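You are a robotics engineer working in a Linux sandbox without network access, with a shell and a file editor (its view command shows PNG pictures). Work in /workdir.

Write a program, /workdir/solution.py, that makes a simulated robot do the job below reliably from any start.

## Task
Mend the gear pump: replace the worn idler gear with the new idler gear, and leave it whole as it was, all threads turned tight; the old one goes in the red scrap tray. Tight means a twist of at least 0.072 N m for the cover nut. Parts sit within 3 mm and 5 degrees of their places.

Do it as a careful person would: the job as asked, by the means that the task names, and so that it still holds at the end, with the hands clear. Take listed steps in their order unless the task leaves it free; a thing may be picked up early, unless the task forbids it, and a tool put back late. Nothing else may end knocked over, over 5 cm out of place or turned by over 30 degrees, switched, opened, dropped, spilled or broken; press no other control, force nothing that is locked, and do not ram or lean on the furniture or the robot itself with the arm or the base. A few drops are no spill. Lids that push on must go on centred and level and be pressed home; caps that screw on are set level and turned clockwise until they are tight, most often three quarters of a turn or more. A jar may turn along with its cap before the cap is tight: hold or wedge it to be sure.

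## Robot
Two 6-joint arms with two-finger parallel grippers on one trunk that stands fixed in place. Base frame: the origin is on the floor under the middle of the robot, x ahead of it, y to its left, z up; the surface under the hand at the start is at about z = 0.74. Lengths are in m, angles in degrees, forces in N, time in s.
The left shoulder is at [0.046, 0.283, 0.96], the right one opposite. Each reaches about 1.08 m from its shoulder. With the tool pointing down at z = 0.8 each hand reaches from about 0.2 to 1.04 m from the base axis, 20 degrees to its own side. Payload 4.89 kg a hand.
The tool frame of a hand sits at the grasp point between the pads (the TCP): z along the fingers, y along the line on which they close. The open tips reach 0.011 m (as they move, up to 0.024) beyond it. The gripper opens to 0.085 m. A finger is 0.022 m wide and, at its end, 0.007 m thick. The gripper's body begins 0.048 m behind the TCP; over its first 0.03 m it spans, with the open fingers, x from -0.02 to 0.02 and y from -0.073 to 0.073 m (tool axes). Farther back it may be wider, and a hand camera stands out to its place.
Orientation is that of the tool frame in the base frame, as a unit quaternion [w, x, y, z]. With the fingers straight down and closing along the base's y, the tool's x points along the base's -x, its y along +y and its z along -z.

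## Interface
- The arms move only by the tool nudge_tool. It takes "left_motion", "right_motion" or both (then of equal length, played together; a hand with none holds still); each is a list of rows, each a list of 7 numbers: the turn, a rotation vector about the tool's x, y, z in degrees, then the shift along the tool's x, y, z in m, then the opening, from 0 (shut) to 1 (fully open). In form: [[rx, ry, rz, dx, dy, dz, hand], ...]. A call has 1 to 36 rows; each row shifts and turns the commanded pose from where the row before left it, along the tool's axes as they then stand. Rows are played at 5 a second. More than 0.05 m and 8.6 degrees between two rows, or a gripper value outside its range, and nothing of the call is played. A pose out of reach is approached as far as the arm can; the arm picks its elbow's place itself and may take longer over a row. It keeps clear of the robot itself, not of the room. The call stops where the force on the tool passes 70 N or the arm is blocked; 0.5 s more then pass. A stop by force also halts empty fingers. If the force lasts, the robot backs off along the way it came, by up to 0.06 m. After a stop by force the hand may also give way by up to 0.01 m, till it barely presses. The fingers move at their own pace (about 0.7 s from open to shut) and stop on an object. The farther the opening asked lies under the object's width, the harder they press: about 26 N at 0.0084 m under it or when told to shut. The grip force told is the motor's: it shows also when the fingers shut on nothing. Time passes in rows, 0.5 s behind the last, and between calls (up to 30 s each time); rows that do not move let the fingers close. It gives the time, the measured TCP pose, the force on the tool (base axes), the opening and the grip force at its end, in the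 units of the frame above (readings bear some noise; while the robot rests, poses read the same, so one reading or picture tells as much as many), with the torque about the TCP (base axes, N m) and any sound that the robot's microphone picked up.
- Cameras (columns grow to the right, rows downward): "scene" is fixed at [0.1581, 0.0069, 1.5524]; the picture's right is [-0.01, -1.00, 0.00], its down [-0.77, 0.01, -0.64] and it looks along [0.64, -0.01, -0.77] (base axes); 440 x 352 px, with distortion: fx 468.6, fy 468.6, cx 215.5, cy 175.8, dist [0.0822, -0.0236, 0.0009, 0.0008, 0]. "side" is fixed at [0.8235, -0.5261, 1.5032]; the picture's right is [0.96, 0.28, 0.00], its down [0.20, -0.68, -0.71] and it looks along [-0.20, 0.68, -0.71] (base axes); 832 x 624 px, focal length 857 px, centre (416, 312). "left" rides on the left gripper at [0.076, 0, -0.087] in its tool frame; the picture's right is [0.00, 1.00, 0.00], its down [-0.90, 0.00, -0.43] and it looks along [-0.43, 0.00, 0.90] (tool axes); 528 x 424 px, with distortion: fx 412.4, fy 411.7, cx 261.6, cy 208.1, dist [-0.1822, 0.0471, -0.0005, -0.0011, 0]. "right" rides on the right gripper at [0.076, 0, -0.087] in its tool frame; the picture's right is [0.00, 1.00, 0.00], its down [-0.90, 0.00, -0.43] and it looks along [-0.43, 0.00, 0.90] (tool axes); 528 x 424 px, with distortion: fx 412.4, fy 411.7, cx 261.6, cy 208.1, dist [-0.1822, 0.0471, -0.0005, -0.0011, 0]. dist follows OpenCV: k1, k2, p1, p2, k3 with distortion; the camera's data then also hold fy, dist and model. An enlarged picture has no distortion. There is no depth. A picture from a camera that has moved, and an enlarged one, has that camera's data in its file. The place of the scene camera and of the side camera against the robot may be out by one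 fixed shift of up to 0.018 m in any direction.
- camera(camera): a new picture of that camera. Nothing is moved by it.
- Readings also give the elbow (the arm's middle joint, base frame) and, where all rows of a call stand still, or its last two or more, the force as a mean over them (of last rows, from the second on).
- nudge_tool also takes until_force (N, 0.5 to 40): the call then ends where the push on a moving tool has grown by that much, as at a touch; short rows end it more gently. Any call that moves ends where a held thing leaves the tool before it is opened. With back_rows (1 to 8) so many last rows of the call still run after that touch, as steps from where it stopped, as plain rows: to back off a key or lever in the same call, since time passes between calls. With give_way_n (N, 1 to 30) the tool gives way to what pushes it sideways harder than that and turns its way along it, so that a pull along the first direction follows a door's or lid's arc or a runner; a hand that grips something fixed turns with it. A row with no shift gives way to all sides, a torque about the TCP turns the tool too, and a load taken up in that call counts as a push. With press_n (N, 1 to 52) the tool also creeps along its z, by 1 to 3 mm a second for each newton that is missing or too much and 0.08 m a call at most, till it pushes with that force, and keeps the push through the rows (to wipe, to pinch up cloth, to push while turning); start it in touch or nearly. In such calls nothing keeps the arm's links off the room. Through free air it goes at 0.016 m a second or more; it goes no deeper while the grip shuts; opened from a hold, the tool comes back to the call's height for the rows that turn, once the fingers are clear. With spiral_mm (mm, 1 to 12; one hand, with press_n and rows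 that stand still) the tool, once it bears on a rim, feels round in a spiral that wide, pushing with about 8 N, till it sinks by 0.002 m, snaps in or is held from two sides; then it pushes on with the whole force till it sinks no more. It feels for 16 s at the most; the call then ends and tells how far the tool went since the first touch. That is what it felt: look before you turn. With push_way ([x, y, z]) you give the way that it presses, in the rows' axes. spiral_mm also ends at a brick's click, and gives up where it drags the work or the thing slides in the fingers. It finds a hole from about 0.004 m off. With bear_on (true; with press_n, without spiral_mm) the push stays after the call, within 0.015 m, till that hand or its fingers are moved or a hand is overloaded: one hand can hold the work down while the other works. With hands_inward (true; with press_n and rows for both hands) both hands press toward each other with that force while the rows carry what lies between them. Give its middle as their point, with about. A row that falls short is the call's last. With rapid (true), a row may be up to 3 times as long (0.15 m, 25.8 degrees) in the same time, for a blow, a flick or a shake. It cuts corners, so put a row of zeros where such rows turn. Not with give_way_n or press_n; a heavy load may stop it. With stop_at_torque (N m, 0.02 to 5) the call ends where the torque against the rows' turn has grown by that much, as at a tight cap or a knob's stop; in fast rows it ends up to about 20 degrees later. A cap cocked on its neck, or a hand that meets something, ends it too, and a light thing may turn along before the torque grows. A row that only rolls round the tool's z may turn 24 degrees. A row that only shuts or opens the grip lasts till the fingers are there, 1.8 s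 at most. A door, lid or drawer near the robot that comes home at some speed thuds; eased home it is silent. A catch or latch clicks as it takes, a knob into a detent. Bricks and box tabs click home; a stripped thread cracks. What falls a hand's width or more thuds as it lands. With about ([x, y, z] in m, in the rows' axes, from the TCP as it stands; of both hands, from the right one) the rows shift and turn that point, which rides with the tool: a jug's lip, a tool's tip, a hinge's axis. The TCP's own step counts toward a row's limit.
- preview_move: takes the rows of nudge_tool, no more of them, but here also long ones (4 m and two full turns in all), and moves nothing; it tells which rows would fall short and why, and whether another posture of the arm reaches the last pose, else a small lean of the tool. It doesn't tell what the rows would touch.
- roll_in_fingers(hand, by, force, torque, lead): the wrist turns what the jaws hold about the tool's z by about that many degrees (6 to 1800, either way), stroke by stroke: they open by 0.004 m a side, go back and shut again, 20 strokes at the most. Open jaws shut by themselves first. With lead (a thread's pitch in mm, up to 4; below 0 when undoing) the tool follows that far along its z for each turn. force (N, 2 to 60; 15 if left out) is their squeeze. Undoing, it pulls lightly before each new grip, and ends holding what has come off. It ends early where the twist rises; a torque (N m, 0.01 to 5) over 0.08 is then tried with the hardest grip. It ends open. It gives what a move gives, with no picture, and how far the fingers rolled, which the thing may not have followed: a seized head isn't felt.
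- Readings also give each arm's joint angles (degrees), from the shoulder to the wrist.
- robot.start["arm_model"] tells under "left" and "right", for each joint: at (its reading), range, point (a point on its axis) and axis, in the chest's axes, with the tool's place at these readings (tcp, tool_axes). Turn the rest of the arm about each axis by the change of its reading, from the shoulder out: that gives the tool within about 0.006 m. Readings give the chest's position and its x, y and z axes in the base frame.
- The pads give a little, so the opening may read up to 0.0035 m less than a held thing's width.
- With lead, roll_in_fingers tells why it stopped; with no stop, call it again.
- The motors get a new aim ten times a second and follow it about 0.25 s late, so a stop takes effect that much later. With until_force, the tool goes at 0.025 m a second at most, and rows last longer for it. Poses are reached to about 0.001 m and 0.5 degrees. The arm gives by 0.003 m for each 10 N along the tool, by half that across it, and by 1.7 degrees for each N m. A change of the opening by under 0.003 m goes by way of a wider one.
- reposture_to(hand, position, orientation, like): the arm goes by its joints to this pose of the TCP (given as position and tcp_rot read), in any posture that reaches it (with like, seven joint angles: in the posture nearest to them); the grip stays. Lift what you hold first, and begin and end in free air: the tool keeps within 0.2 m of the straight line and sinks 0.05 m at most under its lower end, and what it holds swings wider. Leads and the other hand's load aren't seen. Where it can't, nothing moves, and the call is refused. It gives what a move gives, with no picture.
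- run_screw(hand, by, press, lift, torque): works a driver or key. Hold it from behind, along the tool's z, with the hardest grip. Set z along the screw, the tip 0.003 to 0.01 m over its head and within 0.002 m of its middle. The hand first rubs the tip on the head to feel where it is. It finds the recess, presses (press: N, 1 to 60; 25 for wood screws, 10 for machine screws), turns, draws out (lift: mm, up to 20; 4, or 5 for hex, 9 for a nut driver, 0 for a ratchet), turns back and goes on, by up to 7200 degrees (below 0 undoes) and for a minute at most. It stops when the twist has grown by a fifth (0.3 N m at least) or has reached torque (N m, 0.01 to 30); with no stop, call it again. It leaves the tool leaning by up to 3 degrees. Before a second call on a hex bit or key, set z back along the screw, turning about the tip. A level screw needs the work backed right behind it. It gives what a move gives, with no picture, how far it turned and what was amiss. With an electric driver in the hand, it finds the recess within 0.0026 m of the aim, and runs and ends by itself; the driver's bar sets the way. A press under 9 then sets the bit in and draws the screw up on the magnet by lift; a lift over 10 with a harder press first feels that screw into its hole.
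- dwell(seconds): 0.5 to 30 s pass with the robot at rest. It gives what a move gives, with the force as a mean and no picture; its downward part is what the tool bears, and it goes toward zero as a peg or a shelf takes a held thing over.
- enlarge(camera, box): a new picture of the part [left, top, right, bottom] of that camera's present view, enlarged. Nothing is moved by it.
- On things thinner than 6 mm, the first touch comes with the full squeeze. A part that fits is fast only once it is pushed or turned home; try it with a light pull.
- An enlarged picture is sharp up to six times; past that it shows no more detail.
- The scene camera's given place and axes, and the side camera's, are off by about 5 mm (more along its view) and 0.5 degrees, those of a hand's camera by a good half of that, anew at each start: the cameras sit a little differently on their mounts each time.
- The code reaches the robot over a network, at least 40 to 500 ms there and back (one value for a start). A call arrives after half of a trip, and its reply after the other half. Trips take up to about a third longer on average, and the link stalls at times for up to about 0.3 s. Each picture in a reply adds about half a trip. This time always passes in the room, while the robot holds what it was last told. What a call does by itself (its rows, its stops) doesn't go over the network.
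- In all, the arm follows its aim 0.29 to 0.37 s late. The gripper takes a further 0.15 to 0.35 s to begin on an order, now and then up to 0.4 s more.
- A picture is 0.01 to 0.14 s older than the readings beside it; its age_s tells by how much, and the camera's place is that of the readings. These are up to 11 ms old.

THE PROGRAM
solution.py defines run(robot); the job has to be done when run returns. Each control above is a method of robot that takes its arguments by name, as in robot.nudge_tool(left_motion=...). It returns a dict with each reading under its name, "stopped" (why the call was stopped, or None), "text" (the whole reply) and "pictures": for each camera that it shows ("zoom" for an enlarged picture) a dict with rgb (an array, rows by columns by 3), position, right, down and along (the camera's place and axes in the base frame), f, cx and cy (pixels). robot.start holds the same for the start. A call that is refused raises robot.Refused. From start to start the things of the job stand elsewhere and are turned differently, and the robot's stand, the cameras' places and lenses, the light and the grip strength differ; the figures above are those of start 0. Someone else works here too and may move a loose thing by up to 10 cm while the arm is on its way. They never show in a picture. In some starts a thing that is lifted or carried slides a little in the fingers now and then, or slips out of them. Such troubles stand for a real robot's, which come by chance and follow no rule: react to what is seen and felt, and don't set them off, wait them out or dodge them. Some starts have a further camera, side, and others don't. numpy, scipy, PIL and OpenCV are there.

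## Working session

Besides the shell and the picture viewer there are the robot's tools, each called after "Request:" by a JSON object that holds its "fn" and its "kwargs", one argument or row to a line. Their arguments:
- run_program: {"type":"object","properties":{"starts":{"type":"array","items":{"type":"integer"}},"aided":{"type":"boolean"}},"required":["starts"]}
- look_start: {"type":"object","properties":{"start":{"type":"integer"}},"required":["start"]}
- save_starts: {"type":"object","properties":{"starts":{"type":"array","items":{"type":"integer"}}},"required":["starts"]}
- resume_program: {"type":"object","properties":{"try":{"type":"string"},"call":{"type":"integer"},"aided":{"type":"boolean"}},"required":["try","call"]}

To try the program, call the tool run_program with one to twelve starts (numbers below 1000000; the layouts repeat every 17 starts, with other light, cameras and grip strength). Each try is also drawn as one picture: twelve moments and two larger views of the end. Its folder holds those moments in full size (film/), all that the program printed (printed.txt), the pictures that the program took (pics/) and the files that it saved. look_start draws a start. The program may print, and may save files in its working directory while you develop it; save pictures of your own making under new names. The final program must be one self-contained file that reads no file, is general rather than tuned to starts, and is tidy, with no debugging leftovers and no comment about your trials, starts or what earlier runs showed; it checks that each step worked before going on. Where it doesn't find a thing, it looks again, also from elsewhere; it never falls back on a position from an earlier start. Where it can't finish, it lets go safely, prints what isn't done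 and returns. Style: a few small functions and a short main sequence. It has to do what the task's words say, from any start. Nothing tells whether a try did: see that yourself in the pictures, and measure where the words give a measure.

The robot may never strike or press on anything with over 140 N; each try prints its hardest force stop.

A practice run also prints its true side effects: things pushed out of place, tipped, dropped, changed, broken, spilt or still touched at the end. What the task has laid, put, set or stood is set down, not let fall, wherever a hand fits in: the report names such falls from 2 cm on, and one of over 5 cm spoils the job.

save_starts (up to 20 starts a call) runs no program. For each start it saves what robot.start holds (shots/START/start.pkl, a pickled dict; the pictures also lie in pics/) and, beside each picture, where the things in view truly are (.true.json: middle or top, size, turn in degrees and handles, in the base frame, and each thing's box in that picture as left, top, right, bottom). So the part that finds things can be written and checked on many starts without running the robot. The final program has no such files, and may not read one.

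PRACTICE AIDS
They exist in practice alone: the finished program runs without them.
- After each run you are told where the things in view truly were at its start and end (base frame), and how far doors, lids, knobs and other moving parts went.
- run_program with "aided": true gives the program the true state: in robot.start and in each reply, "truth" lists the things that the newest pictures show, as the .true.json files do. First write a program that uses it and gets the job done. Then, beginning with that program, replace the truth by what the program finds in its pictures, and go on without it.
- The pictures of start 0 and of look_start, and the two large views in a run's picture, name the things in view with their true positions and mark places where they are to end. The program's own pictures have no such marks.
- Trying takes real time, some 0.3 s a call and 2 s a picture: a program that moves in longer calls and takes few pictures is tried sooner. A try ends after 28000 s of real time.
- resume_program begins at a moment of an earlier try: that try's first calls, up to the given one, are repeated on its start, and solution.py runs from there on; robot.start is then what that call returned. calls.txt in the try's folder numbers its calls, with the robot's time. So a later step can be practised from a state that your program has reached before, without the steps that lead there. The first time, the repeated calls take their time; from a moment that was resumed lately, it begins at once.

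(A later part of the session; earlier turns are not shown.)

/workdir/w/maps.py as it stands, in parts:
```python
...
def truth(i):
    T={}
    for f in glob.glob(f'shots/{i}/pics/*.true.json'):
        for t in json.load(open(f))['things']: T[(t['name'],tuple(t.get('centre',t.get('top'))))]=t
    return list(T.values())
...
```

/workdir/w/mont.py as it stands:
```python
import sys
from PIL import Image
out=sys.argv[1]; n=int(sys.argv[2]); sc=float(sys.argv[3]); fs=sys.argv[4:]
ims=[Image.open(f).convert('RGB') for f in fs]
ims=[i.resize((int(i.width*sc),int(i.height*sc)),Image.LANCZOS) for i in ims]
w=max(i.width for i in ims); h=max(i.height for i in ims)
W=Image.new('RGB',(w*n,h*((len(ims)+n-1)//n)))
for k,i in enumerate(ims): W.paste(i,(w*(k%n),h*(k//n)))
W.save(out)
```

View /workdir/w/m.png

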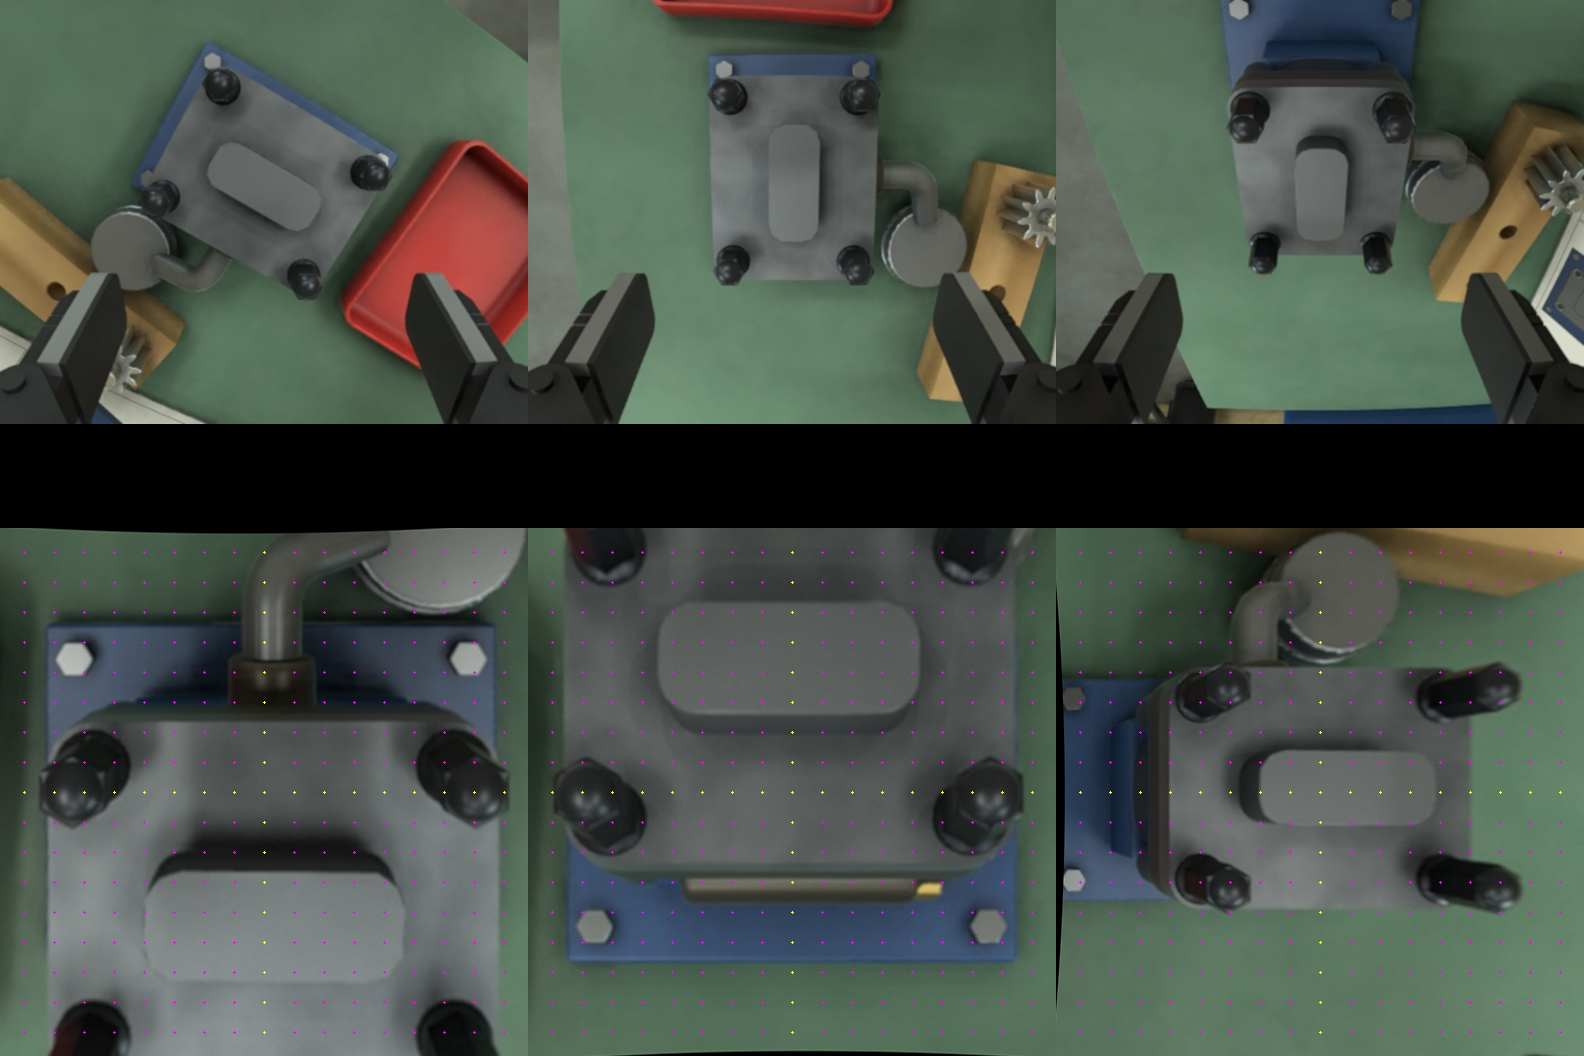

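```bash
cd /workdir; mkdir -p src; cat > src/10_arm.py <<'EOF'
"""Mend the gear pump: nuts and cover off, idler gear swapped, cover and nuts on again."""
import cv2
import numpy as np
from scipy import ndimage
from scipy.optimize import least_squares
from scipy.spatial.transform import Rotation

UP = np.array([0.0, 0.0, 1.0])
FULL_OPENING = 0.085
TIP = 0.0238  # how far the nearly shut fingertips reach beyond the TCP


class Failed(Exception):
    """A step that could not be done."""


def spin(degrees):
    return Rotation.from_euler("z", degrees, degrees=True).as_matrix()


def turn_by(vector):
    return Rotation.from_rotvec(vector).as_matrix()


def turn_of(matrix):
    return Rotation.from_matrix(matrix).as_rotvec()


def wrap(degrees, period=360.0):
    return (degrees + period / 2) % period - period / 2


def at_height(point, z):
    return np.array([point[0], point[1], z])


def pointing_down(yaw, lean=(0.0, 0.0, 0.0)):
    """Tool axes with the fingers down and the camera behind the direction yaw."""
    return turn_by(lean) @ spin(yaw) @ np.diag([-1.0, 1.0, -1.0])


def yaw_and_lean(axes):
    hinge = np.cross(-UP, axes[:, 2])
    lean = hinge / max(np.linalg.norm(hinge), 1e-12) * np.arccos(np.clip(-axes[2, 2], -1, 1))
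    level = turn_by(-lean) @ axes
    return np.degrees(np.arctan2(-level[1, 0], -level[0, 0])), lean


class Arm:
    """One arm: its readings, the pose last commanded, and straight moves."""

    def __init__(self, robot, side):
        self.robot, self.side = robot, side
        self.read(robot.start)
        self.aim, self.aim_axes, self.opening = self.position, self.axes, 1.0
        model = robot.start["arm_model"][side]
        joints = np.array(model["point"]) + robot.start["chest position"]
        tcp = np.array(model["tcp"]) + robot.start["chest position"]
        across = np.array(model["axis"][1])
        links = np.diff(joints[[1, 3, 4]], axis=0)
        self.shoulder = joints[0]
        self.offset = (tcp - joints[0]) @ across
        self.span = np.linalg.norm(links - np.outer(links @ across, across), axis=1).sum()
        self.hand_length = (tcp - joints[5]) @ self.axes[:, 2]
        self.wrist_length = np.linalg.norm(np.cross(tcp - joints[5], self.axes[:, 2]))

    def read(self, reply):
        def get(name):
            return reply[f"{self.side}_{name}"]

        self.position = np.array(get("position"))
        self.axes = Rotation.from_quat(np.roll(get("tcp_rot"), -1)).as_matrix()
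        self.width = get("gripper_width")
        self.force = np.array(reply.get(f"{self.side}_mean force", get("wrist_force")))
        self.twist = get("ft_torque")[2]
        self.stopped = reply["stopped"]

    def heading(self, point):
        """The yaw at which the last joint is in the middle of its range."""
        x, y = (point - self.shoulder)[:2]
        return np.degrees(np.arctan2(y, x) - np.arcsin(np.clip(self.offset / np.hypot(x, y), -1, 1)))

    def nearest_yaw(self, point, yaw, period, wanted=0.0):
        """Of the yaws alike by period, the one nearest to heading + wanted."""
        middle = self.heading(point) + wanted
        return middle + wrap(yaw - middle, period)

    def reaches(self, point, axes):
        wrist = point - axes[:, 2] * self.hand_length
        out = spin(self.heading(wrist))[:, 0]
        link = np.cross(axes[:, 2], np.cross(UP, out))
        way = wrist - link / np.linalg.norm(link) * self.wrist_length - self.shoulder
        return 0.25 < np.hypot(way @ out, way[2]) < self.span - 0.012

    def lean(self, point, degrees):
        """A lean that brings the wrist nearer to the shoulder."""
        return -np.radians(degrees) * spin(self.heading(point))[:, 1]

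    def play(self, rows, **options):
        """Play rows of [turn, shift, opening]; tells whether they all ran."""
        rows = [[float(value) for value in row] for row in rows]
        for first in range(0, len(rows), 36):
            part = rows[first:first + 36]
            self.read(self.robot.nudge_tool(**{f"{self.side}_motion": part}, **options))
            self.opening = part[-1][6]
            if self.stopped:
                self.aim = self.position
                if np.abs(np.array(part)[:, :3]).max() > 0.3:
                    self.aim_axes = self.axes
                return False
            for row in part:
                self.aim = self.aim + self.aim_axes @ row[3:6]
                self.aim_axes = self.aim_axes @ turn_by(np.radians(row[:3]))
        return True

    def rows_to(self, point, axes, step):
        def unwound(place, tool):
            yaw, lean = yaw_and_lean(tool)
            return self.nearest_yaw(place - tool[:, 2] * self.hand_length, yaw, 360), lean

        (yaw0, lean0), (yaw1, lean1) = unwound(self.aim, self.aim_axes), unwound(point, axes)
        count = int(max(np.linalg.norm(point - self.aim) / step, np.linalg.norm(lean1 - lean0) / 0.09)) + 1
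        roll = yaw1 - yaw0 - np.clip(yaw1 - yaw0, -6 * count, 6 * count)
        rolls = [[0, 0, -roll / (abs(roll) // 23 + 1), 0, 0, 0, self.opening]] * int(abs(roll) // 23 + 1)
        # Rolling toward the middle of the joint's range comes first, away from it last.
        roll_first = abs(yaw0 - self.heading(self.aim)) > abs(yaw1 - self.heading(point))
        yaw0, yaw1 = (yaw0 + roll, yaw1) if roll_first else (yaw0, yaw1 - roll)
        tools = [pointing_down(yaw, lean) for yaw, lean in
                 zip(np.linspace(yaw0, yaw1, count + 1), np.linspace(lean0, lean1, count + 1))]
        rows = [[*np.degrees(turn_of(a.T @ b)), *(a.T @ (point - self.aim) / count), self.opening]
                for a, b in zip(tools, tools[1:])]
        return rows if abs(roll) < 1e-6 else rolls + rows if roll_first else rows + rolls

    def still(self, count=1):
        return [[0, 0, 0, 0, 0, 0, self.opening]] * count

    def move(self, point, axes=None, width=None, step=0.04):
        """A straight move through free air; what it misses by corrects the next one."""
        point, axes = np.asarray(point, float), self.aim_axes if axes is None else axes
        if width is not None:
            self.opening = min(width / FULL_OPENING, 1.0)
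        if not self.play(self.rows_to(point, axes, step) + self.still(2)):
            return False
        miss = self.position - self.aim
        self.aim = self.aim + miss * (0.5 if np.linalg.norm(miss) < 0.002 else 0.85)
        self.aim_axes = turn_by(0.4 * turn_of(self.axes @ self.aim_axes.T)) @ self.aim_axes
        return True

    def settle(self, point, axes=None, width=None):
        """Move, and correct until the tool stands as near to the point as its joints allow."""
        axes = self.aim_axes if axes is None else axes
        for _ in range(4):
            if not self.move(point, axes, width):
                return False
            miss = self.position - point
            if np.hypot(*miss[:2]) < 0.00045 and abs(miss[2]) < 0.0012:
                break
        return True

    def feel(self, z, force, step=0.002):
        """Go straight up or down to height z; tells whether something stopped the tool."""
        rows = self.rows_to(at_height(self.aim, z), self.aim_axes, step)
        return not self.play(rows, until_force=force)

    def grip(self, width):
        self.opening = min(width / FULL_OPENING, 1.0)
        self.play(self.still(1))
EOF
cat > w/c1.py <<'EOF'
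import pickle
np.set_printoptions(precision=4, suppress=True, linewidth=200)
def things(T,name): return [t for t in T if t['name']==name]
class Rec:
    def __init__(s,robot): s.robot=robot; s.start=robot.start; s.Refused=robot.Refused; s.truth={}; s.upd(robot.start); s.t=0
    def upd(s,r):
        s.fresh=r.get('truth') or []
        for t in s.fresh: s.truth[t['name']]=t
    def __getattr__(s,n):
        def f(**kw):
            r=getattr(s.robot,n)(**kw); s.upd(r); s.t=r.get('time_s',s.t)
            x=[l for l in r['text'].split('\n') if not l.startswith(('left','right','chest','time','taken')) and 'times;' not in l and 'as much as was asked' not in l]
            if x: print('   !',s.t,x)
            return r
        return f
def run(robot):
    robot=Rec(robot); T=robot.truth; rec=[]
    C=np.array(T['pump cover']['centre']); yaw=T['pump cover']['yaw']; G=np.array(T['new idler gear']['centre'])
    arms=[Arm(robot,s) for s in ('left','right')]
    arms.sort(key=lambda a:max(np.linalg.norm((p-a.shoulder)[:2]) for p in (C,G)))
    a,idle=arms
    sg=1 if idle.side=='left' else -1
    idle.move(at_height(idle.shoulder+[0.36,0.02*sg,0],1.15))
    p0=robot.start['pictures'][a.side]; Rc=np.array([p0['right'],p0['down'],p0['along']]).T
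    mt=a.axes.T@(p0['position']-a.position); ma=a.axes.T@p0['along']
    def shot(tag,P=None,size=None):
        p=robot.camera(camera=a.side)['pictures'][a.side]
        d=dict(tag=tag,p=a.position,R=a.axes,pic=p,truth=robot.fresh,width=a.width,t=robot.t); rec.append(d)
        if P is not None:
            X=np.array([p['right'],p['down'],p['along']])@(P-p['position']); u=np.array([p['cx'],p['cy']])+p['f']*X[:2]/X[2]; h=size*p['f']/X[2]/2
            box=[int(np.clip(b,0,m)) for b,m in zip([u[0]-h*1.245,u[1]-h,u[0]+h*1.245,u[1]+h],(500,400,528,424))]
            d['zoom']=robot.enlarge(camera=a.side,box=box)['pictures']['zoom']
    def view(P,yw,dist,lean=0):
        for l in range(lean,45,5):
            R=pointing_down(yw,a.lean(P,l)); p=P-R@(ma*dist+mt)
            if a.reaches(p,R): break
        ok=a.move(p,R,0.085)
        if not ok or np.linalg.norm(a.position-p)>0.004: print('miss',p,a.position,l)
    try:
        top=at_height(C,0.826); h=a.heading(C)
        view(top+[0.01,-0.012,0],h,0.32); shot('first')
        for y,l in ((-130,0),(-65,22),(0,0),(65,22),(130,0)): view(top,h+y,0.2,l); shot('cal')
        a.move(at_height(a.position,1.0))
        for x in (-0.1,0.17):
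            view(at_height(C+spin(yaw)@[x,-0.025,0],0.74),yaw+90,0.42); shot('map')
        G0=G; G=np.array(T['new idler gear']['centre'])
        for k in range(2):
            hg=a.heading(G); view(at_height(G,0.80),hg+90*k,0.2); G=np.array(T['new idler gear']['centre']); shot('gear',at_height(G,0.80),0.06)
        for l in range(0,30,2):
            R=pointing_down(hg,a.lean(G,l))
            if a.reaches(at_height(G,0.90),R): break
        grasp=at_height(G,0.8065)-R[:,2]*TIP+[0,0,0.011*np.sin(np.radians(l))]
        a.settle(grasp+[0,0,0.05],R,0.03); shot('hover',at_height(G,0.80),0.06)
        if np.linalg.norm(np.array(T['new idler gear']['centre'])-G)>0.002: print('gear moved late',G,T['new idler gear']); return
        a.move(grasp,step=0.015); a.grip(0); print('lean',l,'grip',a.width,'gear moved',G-G0)
        a.feel(grasp[2]+0.02,15,0.004); a.move(grasp+[0,0,0.07])
        def held(tag,z=False):
            shot(tag,a.position+a.axes[:,2]*0.03 if z else None,0.07); t=T['new idler gear']
            print(tag,robot.t,a.width,(a.axes.T@(np.array(t['centre'])-a.position)*1000).round(1),round(wrap(t['yaw']-yaw_and_lean(a.axes)[0])),t['tilt'])
        held('held',True)
        for x,y,yw in ((0,-0.11,60),(-0.15,-0.1,-60),(0,0,0),(-0.05,-0.11,0)):
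            a.move(at_height(C+spin(yaw)@[x,y,0],0.91),pointing_down(hg+yw,a.lean(G,l))); held('carry')
    finally:
        pickle.dump(dict(rec=rec,start=robot.start,side=a.side,truth=T),open('rec.pkl','wb'))
EOF
cat src/10_arm.py w/c1.py > solution.py
```

```text
(no output)
```

Request:
{"fn": "run_program", "kwargs": {
  "starts": [27],
  "aided": true
}}

```text
start 27: the program ran to its end; ended at 62 s after 42 calls; force stops 0; side effects: gp idler is still touched; picture: runs/012_start27/film.png
truly, at the start (base frame, m): new idler gear middle [0.922, -0.076, 0.79], turned -72.0 degrees; pump cover middle [0.694, -0.041, 0.827], turned -45.0 degrees; cover nut middle [0.645, -0.034, 0.836], turned -45.0 degrees; cover nut middle [0.687, 0.009, 0.836], turned -45.0 degrees; cover nut middle [0.701, -0.09, 0.836], turned -45.0 degrees; cover nut middle [0.744, -0.048, 0.836], turned -45.0 degrees; scrap top [0.632, 0.134, 0.744], turned -36.0 degrees; red scrap tray middle [0.632, 0.134, 0.755], turned -36.0 degrees; leaflet middle [0.898, 0.188, 0.873], turned -47.0 degrees
truly, at the end (base frame, m): new idler gear middle [0.572, -0.084, 0.87], turned -76.0 degrees; pump cover middle [0.694, -0.041, 0.827], turned -45.0 degrees; cover nut middle [0.645, -0.034, 0.836], turned -45.0 degrees; cover nut middle [0.687, 0.009, 0.836], turned -45.0 degrees; cover nut middle [0.701, -0.09, 0.836], turned -45.0 degrees; cover nut middle [0.744, -0.048, 0.836], turned -45.0 degrees; scrap top [0.632, 0.134, 0.744], turned -36.0 degrees; red scrap tray middle [0.632, 0.134, 0.755], turned -36.0 degrees; gear block middle [0.94, -0.133, 0.758], turned -72.0 degrees; leaflet middle [0.898, 0.188, 0.873], turned -47.0 degrees
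miss [ 0.7219 -0.2534  1.0327] [ 0.72   -0.2495  1.0318] 0
miss [ 0.9037 -0.08    0.893 ] [ 0.9026 -0.0841  0.8926] 5
lean 8 grip 0.0119 gear moved [0. 0. 0.]
held 48.2 0.0119 [ 3.4  0.1 41.6] -86 1
carry 52.1 0.0119 [ 3.6  0.1 42. ] -87 8
carry 55.6 0.0119 [ 3.9 -0.3 41.5] -85 8
carry 58.6 0.0119 [13.8  0.4 39.1] -89 29
carry 61.1 0.0119 [13.6  0.2 39.2] -89 29
```

```bash
cd /workdir; d=$(ls -d runs/* | tail -1); echo $d; python3 w/mont.py w/m.png 5 0.6 $(ls $d/pics/*.png | tail -n +5)
```

```text
runs/012_start27
```

View /workdir/w/m.png

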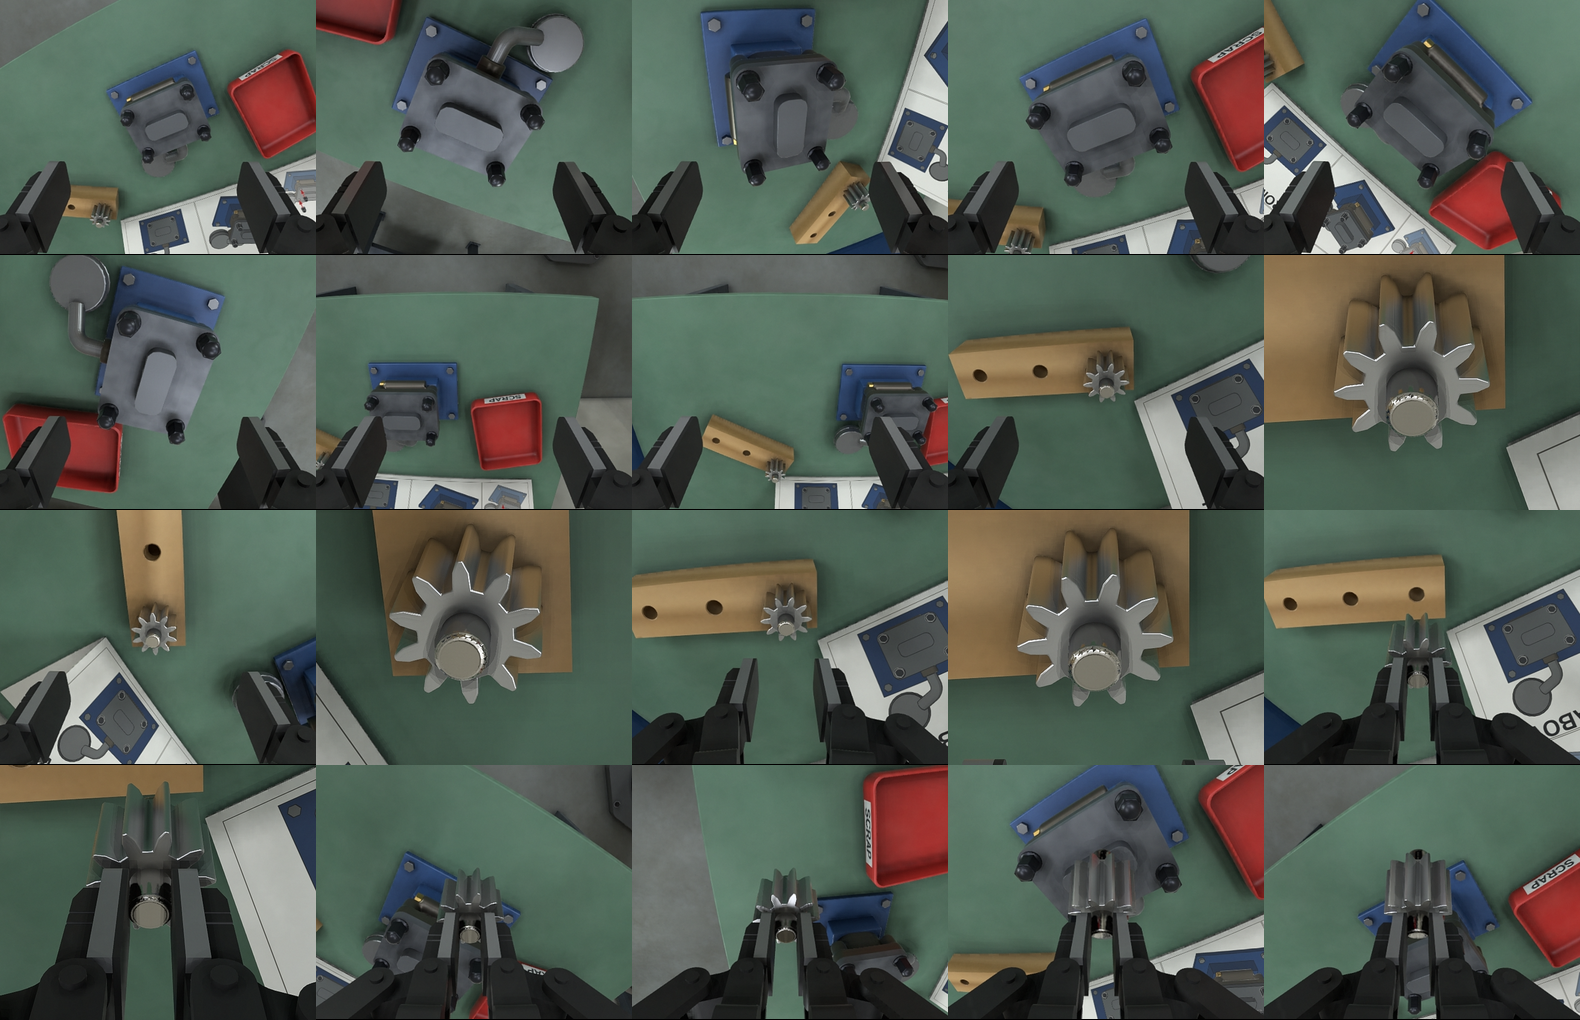

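```bash
cd /workdir; sed -i 's/a.move(at_height(C+spin(yaw)@\[x,y,0\],0.91),pointing_down(hg+yw,a.lean(G,l)))/a.move(at_height(C+spin(yaw)@[x,y,0],0.94),spin(yw)@R)/; s/a.move(grasp+\[0,0,0.07\])/a.move(grasp+[0,0,0.07]); a.move(grasp+[-0.03,0,0.11])/' w/c1.py; cat src/10_arm.py w/c1.py > solution.py
```

```text
(no output)
```

Request:
{"fn": "run_program", "kwargs": {
  "starts": [17,18,19,20,21,22,23,24,25,26,28,29],
  "aided": true
}}

```text
start 17: the program ran to its end; ended at 51 s after 42 calls; force stops 0; side effects: gp idler on the floor; picture: runs/013_start17/film.png
truly, at the start (base frame, m): new idler gear middle [0.834, -0.089, 0.79], turned -29.0 degrees; pump cover middle [0.694, -0.041, 0.827], turned -45.0 degrees; cover nut middle [0.645, -0.034, 0.836], turned -45.0 degrees; cover nut middle [0.687, 0.009, 0.836], turned -45.0 degrees; cover nut middle [0.701, -0.09, 0.836], turned -45.0 degrees; cover nut middle [0.744, -0.048, 0.836], turned -45.0 degrees; scrap top [0.593, 0.113, 0.744], turned -72.0 degrees; red scrap tray middle [0.593, 0.113, 0.755], turned -72.0 degrees; leaflet middle [0.925, 0.156, 0.873], turned -47.0 degrees
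truly, at the end (base frame, m): new idler gear middle [0.175, -0.297, 0.019], turned -28.0 degrees; pump cover middle [0.694, -0.041, 0.827], turned -45.0 degrees; cover nut middle [0.645, -0.034, 0.836], turned -45.0 degrees; cover nut middle [0.687, 0.009, 0.836], turned -45.0 degrees; cover nut middle [0.701, -0.09, 0.836], turned -45.0 degrees; cover nut middle [0.744, -0.048, 0.836], turned -45.0 degrees; scrap top [0.593, 0.113, 0.744], turned -72.0 degrees; red scrap tray middle [0.593, 0.113, 0.755], turned -72.0 degrees; gear block middle [0.886, -0.118, 0.758], turned -29.0 degrees; leaflet middle [0.925, 0.156, 0.873], turned -47.0 degrees
lean 0 grip 0.0121 gear moved [0. 0. 0.]
held 41.2 0.0121 [ 0.  -0.2 40.1] -43 0
carry 43.9 0.0121 [ 0.3 -0.2 40.2] -43 0
   ! 46.6 ['heard: thud, thud', 'stopped in row 11 (right hand): the held thing left the tool; the commanded pose is now the measured one']
carry 46.6 0.0001 [ 155.6 -199.5  895.9] -13 124
carry 49.0 0.0001 [ 569.3 -122.2  917.7] -42 90
carry 51.0 0.0001 [ 449.5 -108.   920.3] -42 90

start 18: the program ran to its end; ended at 73 s after 43 calls; force stops 0; side effects: gp idler is still touched; picture: runs/013_start18/film.png
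truly, at the start (base frame, m): new idler gear middle [0.837, -0.071, 0.79], turned -43.0 degrees; pump cover middle [0.73, -0.006, 0.827], turned -45.0 degrees; cover nut middle [0.68, 0.001, 0.836], turned -45.0 degrees; cover nut middle [0.723, 0.044, 0.836], turned -45.0 degrees; cover nut middle [0.737, -0.055, 0.836], turned -45.0 degrees; cover nut middle [0.779, -0.013, 0.836], turned -45.0 degrees; scrap top [0.59, 0.103, 0.744], turned -24.0 degrees; gear block middle [0.881, -0.112, 0.758], turned -43.0 degrees; red scrap tray middle [0.59, 0.103, 0.755], turned -24.0 degrees
truly, at the end (base frame, m): new idler gear middle [0.615, -0.049, 0.899], turned -43.0 degrees; pump cover middle [0.73, -0.006, 0.827], turned -45.0 degrees; cover nut middle [0.68, 0.001, 0.836], turned -45.0 degrees; cover nut middle [0.723, 0.044, 0.836], turned -45.0 degrees; cover nut middle [0.737, -0.055, 0.836], turned -45.0 degrees; cover nut middle [0.779, -0.013, 0.836], turned -45.0 degrees; scrap top [0.59, 0.103, 0.744], turned -24.0 degrees; red scrap tray middle [0.59, 0.103, 0.755], turned -24.0 degrees; gear block middle [0.881, -0.112, 0.758], turned -43.0 degrees; leaflet middle [0.972, 0.121, 0.873], turned -48.0 degrees
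lean 0 grip 0.0117 gear moved [0. 0. 0.]
held 57.4 0.0117 [ 1.1  0.1 39.6] -58 0
carry 61.4 0.0117 [ 0.6 -0.4 40.1] -58 0
carry 65.3 0.0117 [ 1.3  0.3 40.1] -58 0
carry 68.9 0.0117 [ 1.4 -0.3 39.3] -58 0
carry 71.8 0.0117 [ 1.4  0.4 39.2] -58 0

start 19: the program ran to its end; ended at 64 s after 42 calls; force stops 0; side effects: gp idler is still touched; picture: runs/013_start19/film.png
truly, at the start (base frame, m): new idler gear middle [0.643, 0.511, 0.79], turned -10.0 degrees; pump cover middle [0.62, 0.362, 0.827], turned 0.0 degrees; cover nut middle [0.58, 0.332, 0.836], turned 0.0 degrees; cover nut middle [0.58, 0.392, 0.836], turned 0.0 degrees; cover nut middle [0.66, 0.332, 0.836], turned 0.0 degrees; cover nut middle [0.66, 0.392, 0.836], turned 0.0 degrees; scrap top [0.463, 0.351, 0.744], turned -4.0 degrees; leaflet middle [0.655, 0.666, 0.873], turned 4.0 degrees; red scrap tray middle [0.463, 0.351, 0.755], turned -4.0 degrees; gear block middle [0.702, 0.5, 0.758], turned -10.0 degrees
truly, at the end (base frame, m): new idler gear middle [0.572, 0.252, 0.896], turned -10.0 degrees; pump cover middle [0.62, 0.362, 0.827], turned 0.0 degrees; cover nut middle [0.58, 0.332, 0.836], turned 0.0 degrees; cover nut middle [0.58, 0.392, 0.836], turned 0.0 degrees; cover nut middle [0.66, 0.332, 0.836], turned 0.0 degrees; cover nut middle [0.66, 0.392, 0.836], turned 0.0 degrees; scrap top [0.463, 0.351, 0.744], turned -4.0 degrees; red scrap tray middle [0.463, 0.351, 0.755], turned -4.0 degrees; gear block middle [0.702, 0.5, 0.758], turned -10.0 degrees; leaflet middle [0.655, 0.666, 0.873], turned 4.0 degrees
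lean 0 grip 0.0115 gear moved [0. 0. 0.]
held 50.7 0.0115 [-0.5 -0.5 40.6] -32 0
carry 54.6 0.0115 [-0.3 -0.  40.7] -32 0
carry 58.1 0.0115 [-0.1 -0.3 41.6] -32 0
carry 61.3 0.0115 [-0.1  0.1 40.7] -32 0
carry 63.8 0.0115 [-0.7 -0.1 41. ] -32 0

start 20: the program ran to its end; ended at 55 s after 44 calls; force stops 0; side effects: gp idler is still touched; picture: runs/013_start20/film.png
truly, at the start (base frame, m): new idler gear middle [0.715, 0.524, 0.79], turned -25.0 degrees; pump cover middle [0.57, 0.412, 0.827], turned 0.0 degrees; cover nut middle [0.53, 0.382, 0.836], turned 0.0 degrees; cover nut middle [0.53, 0.442, 0.836], turned 0.0 degrees; cover nut middle [0.61, 0.382, 0.836], turned 0.0 degrees; cover nut middle [0.61, 0.442, 0.836], turned 0.0 degrees; scrap top [0.409, 0.381, 0.744], turned 27.0 degrees; red scrap tray middle [0.409, 0.381, 0.755], turned 27.0 degrees; leaflet middle [0.532, 0.681, 0.873], turned 3.0 degrees
truly, at the end (base frame, m): new idler gear middle [0.518, 0.302, 0.901], turned -25.0 degrees; pump cover middle [0.57, 0.412, 0.827], turned 0.0 degrees; cover nut middle [0.53, 0.382, 0.836], turned 0.0 degrees; cover nut middle [0.53, 0.442, 0.836], turned 0.0 degrees; cover nut middle [0.61, 0.382, 0.836], turned 0.0 degrees; cover nut middle [0.61, 0.442, 0.836], turned 0.0 degrees; scrap top [0.409, 0.381, 0.744], turned 27.0 degrees; red scrap tray middle [0.409, 0.381, 0.755], turned 27.0 degrees; gear block middle [0.769, 0.499, 0.758], turned -25.0 degrees; leaflet middle [0.532, 0.681, 0.873], turned 3.0 degrees
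miss [0.4689 0.2839 1.0331] [0.4681 0.2811 1.0358] 0
miss [0.7065 0.5218 0.8943] [0.7051 0.5211 0.8899] 0
lean 0 grip 0.0122 gear moved [0. 0. 0.]
held 44.7 0.0122 [ 0.1  0.6 40. ] -46 0
carry 47.6 0.0122 [-0.3  0.3 39.6] -46 1
carry 50.6 0.0122 [ 0.1  0.6 39.5] -46 0
carry 53.2 0.0122 [ 0.4  0.4 39.1] -45 0
carry 55.2 0.0122 [ 0.2  0.  39.5] -46 0

start 21: the program ran to its end; ended at 52 s after 43 calls; force stops 0; side effects: gp idler is still touched; picture: runs/013_start21/film.png
truly, at the start (base frame, m): new idler gear middle [0.867, -0.125, 0.79], turned -51.0 degrees; pump cover middle [0.694, -0.041, 0.827], turned -45.0 degrees; cover nut middle [0.645, -0.034, 0.836], turned -45.0 degrees; cover nut middle [0.687, 0.008, 0.836], turned -45.0 degrees; cover nut middle [0.701, -0.091, 0.836], turned -45.0 degrees; cover nut middle [0.744, -0.048, 0.836], turned -45.0 degrees; scrap top [0.621, 0.11, 0.744], turned -57.0 degrees; red scrap tray middle [0.621, 0.11, 0.755], turned -57.0 degrees; leaflet middle [0.936, 0.131, 0.873], turned -50.0 degrees
truly, at the end (base frame, m): new idler gear middle [0.581, -0.083, 0.901], turned -51.0 degrees; pump cover middle [0.694, -0.041, 0.827], turned -45.0 degrees; cover nut middle [0.645, -0.034, 0.836], turned -45.0 degrees; cover nut middle [0.687, 0.008, 0.836], turned -45.0 degrees; cover nut middle [0.701, -0.091, 0.836], turned -45.0 degrees; cover nut middle [0.744, -0.048, 0.836], turned -45.0 degrees; scrap top [0.621, 0.11, 0.744], turned -57.0 degrees; red scrap tray middle [0.621, 0.11, 0.755], turned -57.0 degrees; gear block middle [0.905, -0.171, 0.758], turned -51.0 degrees; leaflet middle [0.936, 0.131, 0.873], turned -50.0 degrees
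lean 0 grip 0.012 gear moved [0. 0. 0.]
held 41.7 0.012 [ 1.1 -0.1 40.2] -62 0
carry 44.5 0.012 [ 0.8  0.7 40.7] -62 1
carry 47.5 0.012 [ 0.9  0.5 40.9] -62 0
carry 50.1 0.012 [ 0.5  0.6 41.1] -62 1
carry 52.1 0.012 [ 0.4 -0.1 40.8] -62 1

start 22: the program ran to its end; ended at 60 s after 43 calls; force stops 0; side effects: gp idler is still touched; picture: runs/013_start22/film.png
truly, at the start (base frame, m): new idler gear middle [0.743, 0.468, 0.79], turned 4.0 degrees; pump cover middle [0.57, 0.512, 0.827], turned 0.0 degrees; cover nut middle [0.53, 0.482, 0.836], turned 0.0 degrees; cover nut middle [0.53, 0.542, 0.836], turned 0.0 degrees; cover nut middle [0.61, 0.482, 0.836], turned 0.0 degrees; cover nut middle [0.61, 0.542, 0.836], turned 0.0 degrees; scrap top [0.368, 0.516, 0.744], turned -13.0 degrees; red scrap tray middle [0.368, 0.516, 0.755], turned -13.0 degrees; leaflet middle [0.657, 0.747, 0.873], turned 5.0 degrees
truly, at the end (base frame, m): new idler gear middle [0.52, 0.403, 0.899], turned 3.0 degrees; pump cover middle [0.57, 0.512, 0.827], turned 0.0 degrees; cover nut middle [0.53, 0.482, 0.836], turned 0.0 degrees; cover nut middle [0.53, 0.542, 0.836], turned 0.0 degrees; cover nut middle [0.61, 0.482, 0.836], turned 0.0 degrees; cover nut middle [0.61, 0.542, 0.836], turned 0.0 degrees; scrap top [0.368, 0.516, 0.744], turned -13.0 degrees; red scrap tray middle [0.368, 0.516, 0.755], turned -13.0 degrees; gear block middle [0.803, 0.472, 0.758], turned 4.0 degrees; leaflet middle [0.657, 0.747, 0.873], turned 5.0 degrees
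lean 0 grip 0.0117 gear moved [0. 0. 0.]
held 48.5 0.0117 [-0.2 -0.2 40.8] -11 0
carry 51.6 0.0117 [-0.2 -0.1 40.2] -11 0
carry 54.9 0.0117 [ 0.1 -0.3 40.4] -12 1
carry 57.9 0.0117 [-0.2  0.2 40.6] -12 0
carry 60.0 0.0117 [-0.8 -0.7 40.5] -12 0

start 23: the program ran to its end; ended at 52 s after 42 calls; force stops 0; side effects: gp idler is still touched; picture: runs/013_start23/film.png
truly, at the start (base frame, m): new idler gear middle [0.633, -0.266, 0.79], turned -35.0 degrees; pump cover middle [0.624, -0.112, 0.827], turned -45.0 degrees; cover nut middle [0.574, -0.105, 0.836], turned -45.0 degrees; cover nut middle [0.617, -0.062, 0.836], turned -45.0 degrees; cover nut middle [0.631, -0.161, 0.836], turned -45.0 degrees; cover nut middle [0.673, -0.119, 0.836], turned -45.0 degrees; scrap top [0.523, 0.076, 0.744], turned -57.0 degrees; red scrap tray middle [0.523, 0.076, 0.755], turned -57.0 degrees; gear block middle [0.683, -0.3, 0.758], turned -35.0 degrees; leaflet middle [0.888, -0.057, 0.873], turned -37.0 degrees
truly, at the end (base frame, m): new idler gear middle [0.509, -0.153, 0.899], turned -35.0 degrees; pump cover middle [0.624, -0.112, 0.827], turned -45.0 degrees; cover nut middle [0.574, -0.105, 0.836], turned -45.0 degrees; cover nut middle [0.617, -0.062, 0.836], turned -45.0 degrees; cover nut middle [0.631, -0.161, 0.836], turned -45.0 degrees; cover nut middle [0.673, -0.119, 0.836], turned -45.0 degrees; scrap top [0.523, 0.076, 0.744], turned -57.0 degrees; gear block middle [0.683, -0.3, 0.758], turned -35.0 degrees; red scrap tray middle [0.523, 0.076, 0.755], turned -57.0 degrees; leaflet middle [0.888, -0.057, 0.873], turned -37.0 degrees
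lean 0 grip 0.012 gear moved [0. 0. 0.]
held 41.9 0.012 [ 0.3 -0.  40.9] -37 0
carry 44.3 0.012 [ 0.7 -0.1 41.2] -37 0
carry 47.4 0.012 [ 0.8 -0.  40.7] -37 0
carry 50.1 0.012 [ 0.9  0.2 40. ] -37 0
carry 52.2 0.012 [ 0.5  0.3 41.1] -37 0

start 24: the program ran to its end; ended at 56 s after 45 calls; force stops 0; side effects: gp idler is still touched; picture: runs/013_start24/film.png
truly, at the start (base frame, m): new idler gear middle [0.685, -0.27, 0.79], turned -42.0 degrees; pump cover middle [0.659, -0.076, 0.827], turned -45.0 degrees; cover nut middle [0.61, -0.069, 0.836], turned -45.0 degrees; cover nut middle [0.652, -0.027, 0.836], turned -45.0 degrees; cover nut middle [0.666, -0.126, 0.836], turned -45.0 degrees; cover nut middle [0.709, -0.083, 0.836], turned -45.0 degrees; scrap top [0.521, 0.028, 0.744], turned -59.0 degrees; gear block middle [0.73, -0.31, 0.758], turned -42.0 degrees; red scrap tray middle [0.521, 0.028, 0.755], turned -59.0 degrees
truly, at the end (base frame, m): new idler gear middle [0.546, -0.119, 0.897], turned -35.0 degrees; pump cover middle [0.659, -0.076, 0.827], turned -45.0 degrees; cover nut middle [0.61, -0.069, 0.836], turned -45.0 degrees; cover nut middle [0.652, -0.027, 0.836], turned -45.0 degrees; cover nut middle [0.666, -0.126, 0.836], turned -45.0 degrees; cover nut middle [0.709, -0.083, 0.836], turned -45.0 degrees; scrap top [0.521, 0.028, 0.744], turned -59.0 degrees; red scrap tray middle [0.521, 0.028, 0.755], turned -59.0 degrees; gear block middle [0.73, -0.31, 0.758], turned -42.0 degrees; leaflet middle [0.92, -0.019, 0.873], turned -45.0 degrees
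lean 0 grip 0.012 gear moved [0. 0. 0.]
held 45.2 0.012 [-0.3 -0.2 40.7] -38 0
carry 47.9 0.012 [-0.2  0.3 42.6] -36 0
carry 51.0 0.012 [-0.1  0.3 42.7] -37 0
carry 53.6 0.012 [-0.3  0.3 42.8] -36 0
carry 55.7 0.012 [ 0.2  0.1 43.4] -36 0

start 25: the program ran to its end; ended at 63 s after 43 calls; force stops 0; side effects: gp idler is still touched; picture: runs/013_start25/film.png
truly, at the start (base frame, m): new idler gear middle [0.822, -0.097, 0.79], turned -64.0 degrees; pump cover middle [0.765, 0.03, 0.827], turned -45.0 degrees; cover nut middle [0.716, 0.037, 0.836], turned -45.0 degrees; cover nut middle [0.758, 0.079, 0.836], turned -45.0 degrees; cover nut middle [0.772, -0.02, 0.836], turned -45.0 degrees; cover nut middle [0.815, 0.023, 0.836], turned -45.0 degrees; scrap top [0.606, 0.157, 0.744], turned -45.0 degrees; red scrap tray middle [0.606, 0.157, 0.755], turned -45.0 degrees; gear block middle [0.848, -0.151, 0.758], turned -64.0 degrees; leaflet middle [0.914, 0.236, 0.873], turned -64.0 degrees
truly, at the end (base frame, m): new idler gear middle [0.65, -0.013, 0.893], turned -64.0 degrees; pump cover middle [0.765, 0.03, 0.827], turned -45.0 degrees; cover nut middle [0.716, 0.037, 0.836], turned -45.0 degrees; cover nut middle [0.758, 0.079, 0.836], turned -45.0 degrees; cover nut middle [0.772, -0.02, 0.836], turned -45.0 degrees; cover nut middle [0.815, 0.023, 0.836], turned -45.0 degrees; scrap top [0.606, 0.157, 0.744], turned -45.0 degrees; red scrap tray middle [0.606, 0.157, 0.755], turned -45.0 degrees; gear block middle [0.848, -0.151, 0.758], turned -64.0 degrees; leaflet middle [0.914, 0.236, 0.873], turned -64.0 degrees
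lean 0 grip 0.0116 gear moved [0. 0. 0.]
held 50.2 0.0116 [-0.1 -0.4 39.8] -78 0
carry 53.3 0.0116 [-0.5 -0.1 39.9] -78 1
carry 56.8 0.0116 [ 0.1 -0.  39.8] -78 0
carry 60.0 0.0116 [-0.1 -0.2 45.9] -78 0
carry 62.5 0.0116 [-0.9  0.1 45.4] -78 0

start 26: the program ran to its end; ended at 58 s after 43 calls; force stops 0; side effects: gp idler is still touched; picture: runs/013_start26/film.png
truly, at the start (base frame, m): new idler gear middle [0.726, 0.498, 0.79], turned -25.0 degrees; pump cover middle [0.57, 0.362, 0.827], turned 0.0 degrees; cover nut middle [0.53, 0.332, 0.836], turned 0.0 degrees; cover nut middle [0.53, 0.392, 0.836], turned 0.0 degrees; cover nut middle [0.61, 0.332, 0.836], turned 0.0 degrees; cover nut middle [0.61, 0.392, 0.836], turned 0.0 degrees; scrap top [0.39, 0.418, 0.744], turned 13.0 degrees; leaflet middle [0.517, 0.675, 0.873], turned -2.0 degrees; red scrap tray middle [0.39, 0.418, 0.755], turned 13.0 degrees; gear block middle [0.78, 0.472, 0.758], turned -25.0 degrees
truly, at the end (base frame, m): new idler gear middle [0.52, 0.252, 0.899], turned -25.0 degrees; pump cover middle [0.57, 0.362, 0.827], turned 0.0 degrees; cover nut middle [0.53, 0.332, 0.836], turned 0.0 degrees; cover nut middle [0.53, 0.392, 0.836], turned 0.0 degrees; cover nut middle [0.61, 0.332, 0.836], turned 0.0 degrees; cover nut middle [0.61, 0.392, 0.836], turned 0.0 degrees; scrap top [0.39, 0.418, 0.744], turned 13.0 degrees; red scrap tray middle [0.39, 0.418, 0.755], turned 13.0 degrees; gear block middle [0.78, 0.472, 0.758], turned -25.0 degrees; leaflet middle [0.517, 0.675, 0.873], turned -2.0 degrees
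lean 0 grip 0.0119 gear moved [0. 0. 0.]
held 46.4 0.0119 [ 0.1 -0.  40.9] -43 0
carry 49.6 0.0119 [ 0.2 -0.6 40.8] -43 0
carry 52.7 0.0119 [ 0.1  0.3 40.6] -43 0
carry 55.5 0.0119 [-0.   0.  40.4] -43 0
carry 57.7 0.0119 [-0.3  0.5 41. ] -43 0

start 28: the program ran to its end; ended at 70 s after 45 calls; force stops 0; side effects: gp idler is still touched; picture: runs/013_start28/film.png
truly, at the start (base frame, m): new idler gear middle [0.766, 0.464, 0.79], turned 23.0 degrees; pump cover middle [0.62, 0.512, 0.827], turned 0.0 degrees; cover nut middle [0.58, 0.482, 0.836], turned 0.0 degrees; cover nut middle [0.58, 0.542, 0.836], turned 0.0 degrees; cover nut middle [0.66, 0.482, 0.836], turned 0.0 degrees; cover nut middle [0.66, 0.542, 0.836], turned 0.0 degrees; scrap top [0.422, 0.465, 0.744], turned 6.0 degrees; red scrap tray middle [0.422, 0.465, 0.755], turned 6.0 degrees
truly, at the end (base frame, m): new idler gear middle [0.568, 0.4, 0.901], turned 23.0 degrees; pump cover middle [0.62, 0.512, 0.827], turned 0.0 degrees; cover nut middle [0.58, 0.482, 0.836], turned 0.0 degrees; cover nut middle [0.58, 0.542, 0.836], turned 0.0 degrees; cover nut middle [0.66, 0.482, 0.836], turned 0.0 degrees; cover nut middle [0.66, 0.542, 0.836], turned 0.0 degrees; scrap top [0.422, 0.465, 0.744], turned 6.0 degrees; red scrap tray middle [0.422, 0.465, 0.755], turned 6.0 degrees; gear block middle [0.821, 0.488, 0.758], turned 23.0 degrees; leaflet middle [0.749, 0.79, 0.873], turned 11.0 degrees
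lean 0 grip 0.012 gear moved [0. 0. 0.]
held 56.1 0.012 [ 1.7  0.3 38.5] 9 0
carry 59.6 0.012 [ 1.6  0.5 39.5] 9 1
carry 63.6 0.012 [ 1.1 -0.1 38.6] 9 0
carry 67.0 0.012 [ 1.7  0.1 38.5] 9 0
carry 69.6 0.012 [ 1.9 -0.1 38.4] 9 0

start 29: the program ran to its end; ended at 67 s after 43 calls; force stops 0; side effects: none; picture: runs/013_start29/film.png
truly, at the start (base frame, m): new idler gear middle [0.812, 0.427, 0.79], turned 23.0 degrees; pump cover middle [0.62, 0.362, 0.827], turned 0.0 degrees; cover nut middle [0.58, 0.332, 0.836], turned 0.0 degrees; cover nut middle [0.58, 0.392, 0.836], turned 0.0 degrees; cover nut middle [0.66, 0.332, 0.836], turned 0.0 degrees; cover nut middle [0.66, 0.392, 0.836], turned 0.0 degrees; scrap top [0.45, 0.382, 0.744], turned 6.0 degrees; leaflet middle [0.724, 0.674, 0.873], turned -3.0 degrees; red scrap tray middle [0.45, 0.382, 0.755], turned 6.0 degrees
truly, at the end (base frame, m): new idler gear middle [0.44, 0.243, 0.759], turned -52.0 degrees; pump cover middle [0.62, 0.362, 0.827], turned 0.0 degrees; cover nut middle [0.58, 0.332, 0.836], turned 0.0 degrees; cover nut middle [0.58, 0.392, 0.836], turned 0.0 degrees; cover nut middle [0.66, 0.332, 0.836], turned 0.0 degrees; cover nut middle [0.66, 0.392, 0.836], turned 0.0 degrees; scrap top [0.45, 0.382, 0.744], turned 6.0 degrees; red scrap tray middle [0.45, 0.382, 0.755], turned 6.0 degrees; gear block middle [0.867, 0.451, 0.758], turned 22.0 degrees
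lean 0 grip 0.0117 gear moved [0. 0. 0.]
held 54.2 0.0117 [ 1.   0.2 38.8] 12 0
carry 58.2 0.0117 [ 1.1 -0.3 39.2] 12 1
   ! 61.9 ['heard: thud']
carry 61.9 0.0001 [  4.7 -36.  180.6] -3 90
   ! 63.3 ['stopped in row 1 (left hand): the held thing left the tool; the commanded pose is now the measured one']
carry 63.3 0.0001 [  4.8 -36.  180.6] -3 90
carry 66.2 0.0001 [131.8  14.3 178.9] -63 90
```

```bash
cd /workdir; ls runs
```

```text
002_start1
003_start1
004_start1
005_start1
006_start2
007_start2
008_start2
009_start2
010_start2
011_start2
012_start27
013_start17
013_start18
013_start19
013_start20
013_start21
013_start22
013_start23
013_start24
013_start25
013_start26
013_start28
013_start29
```

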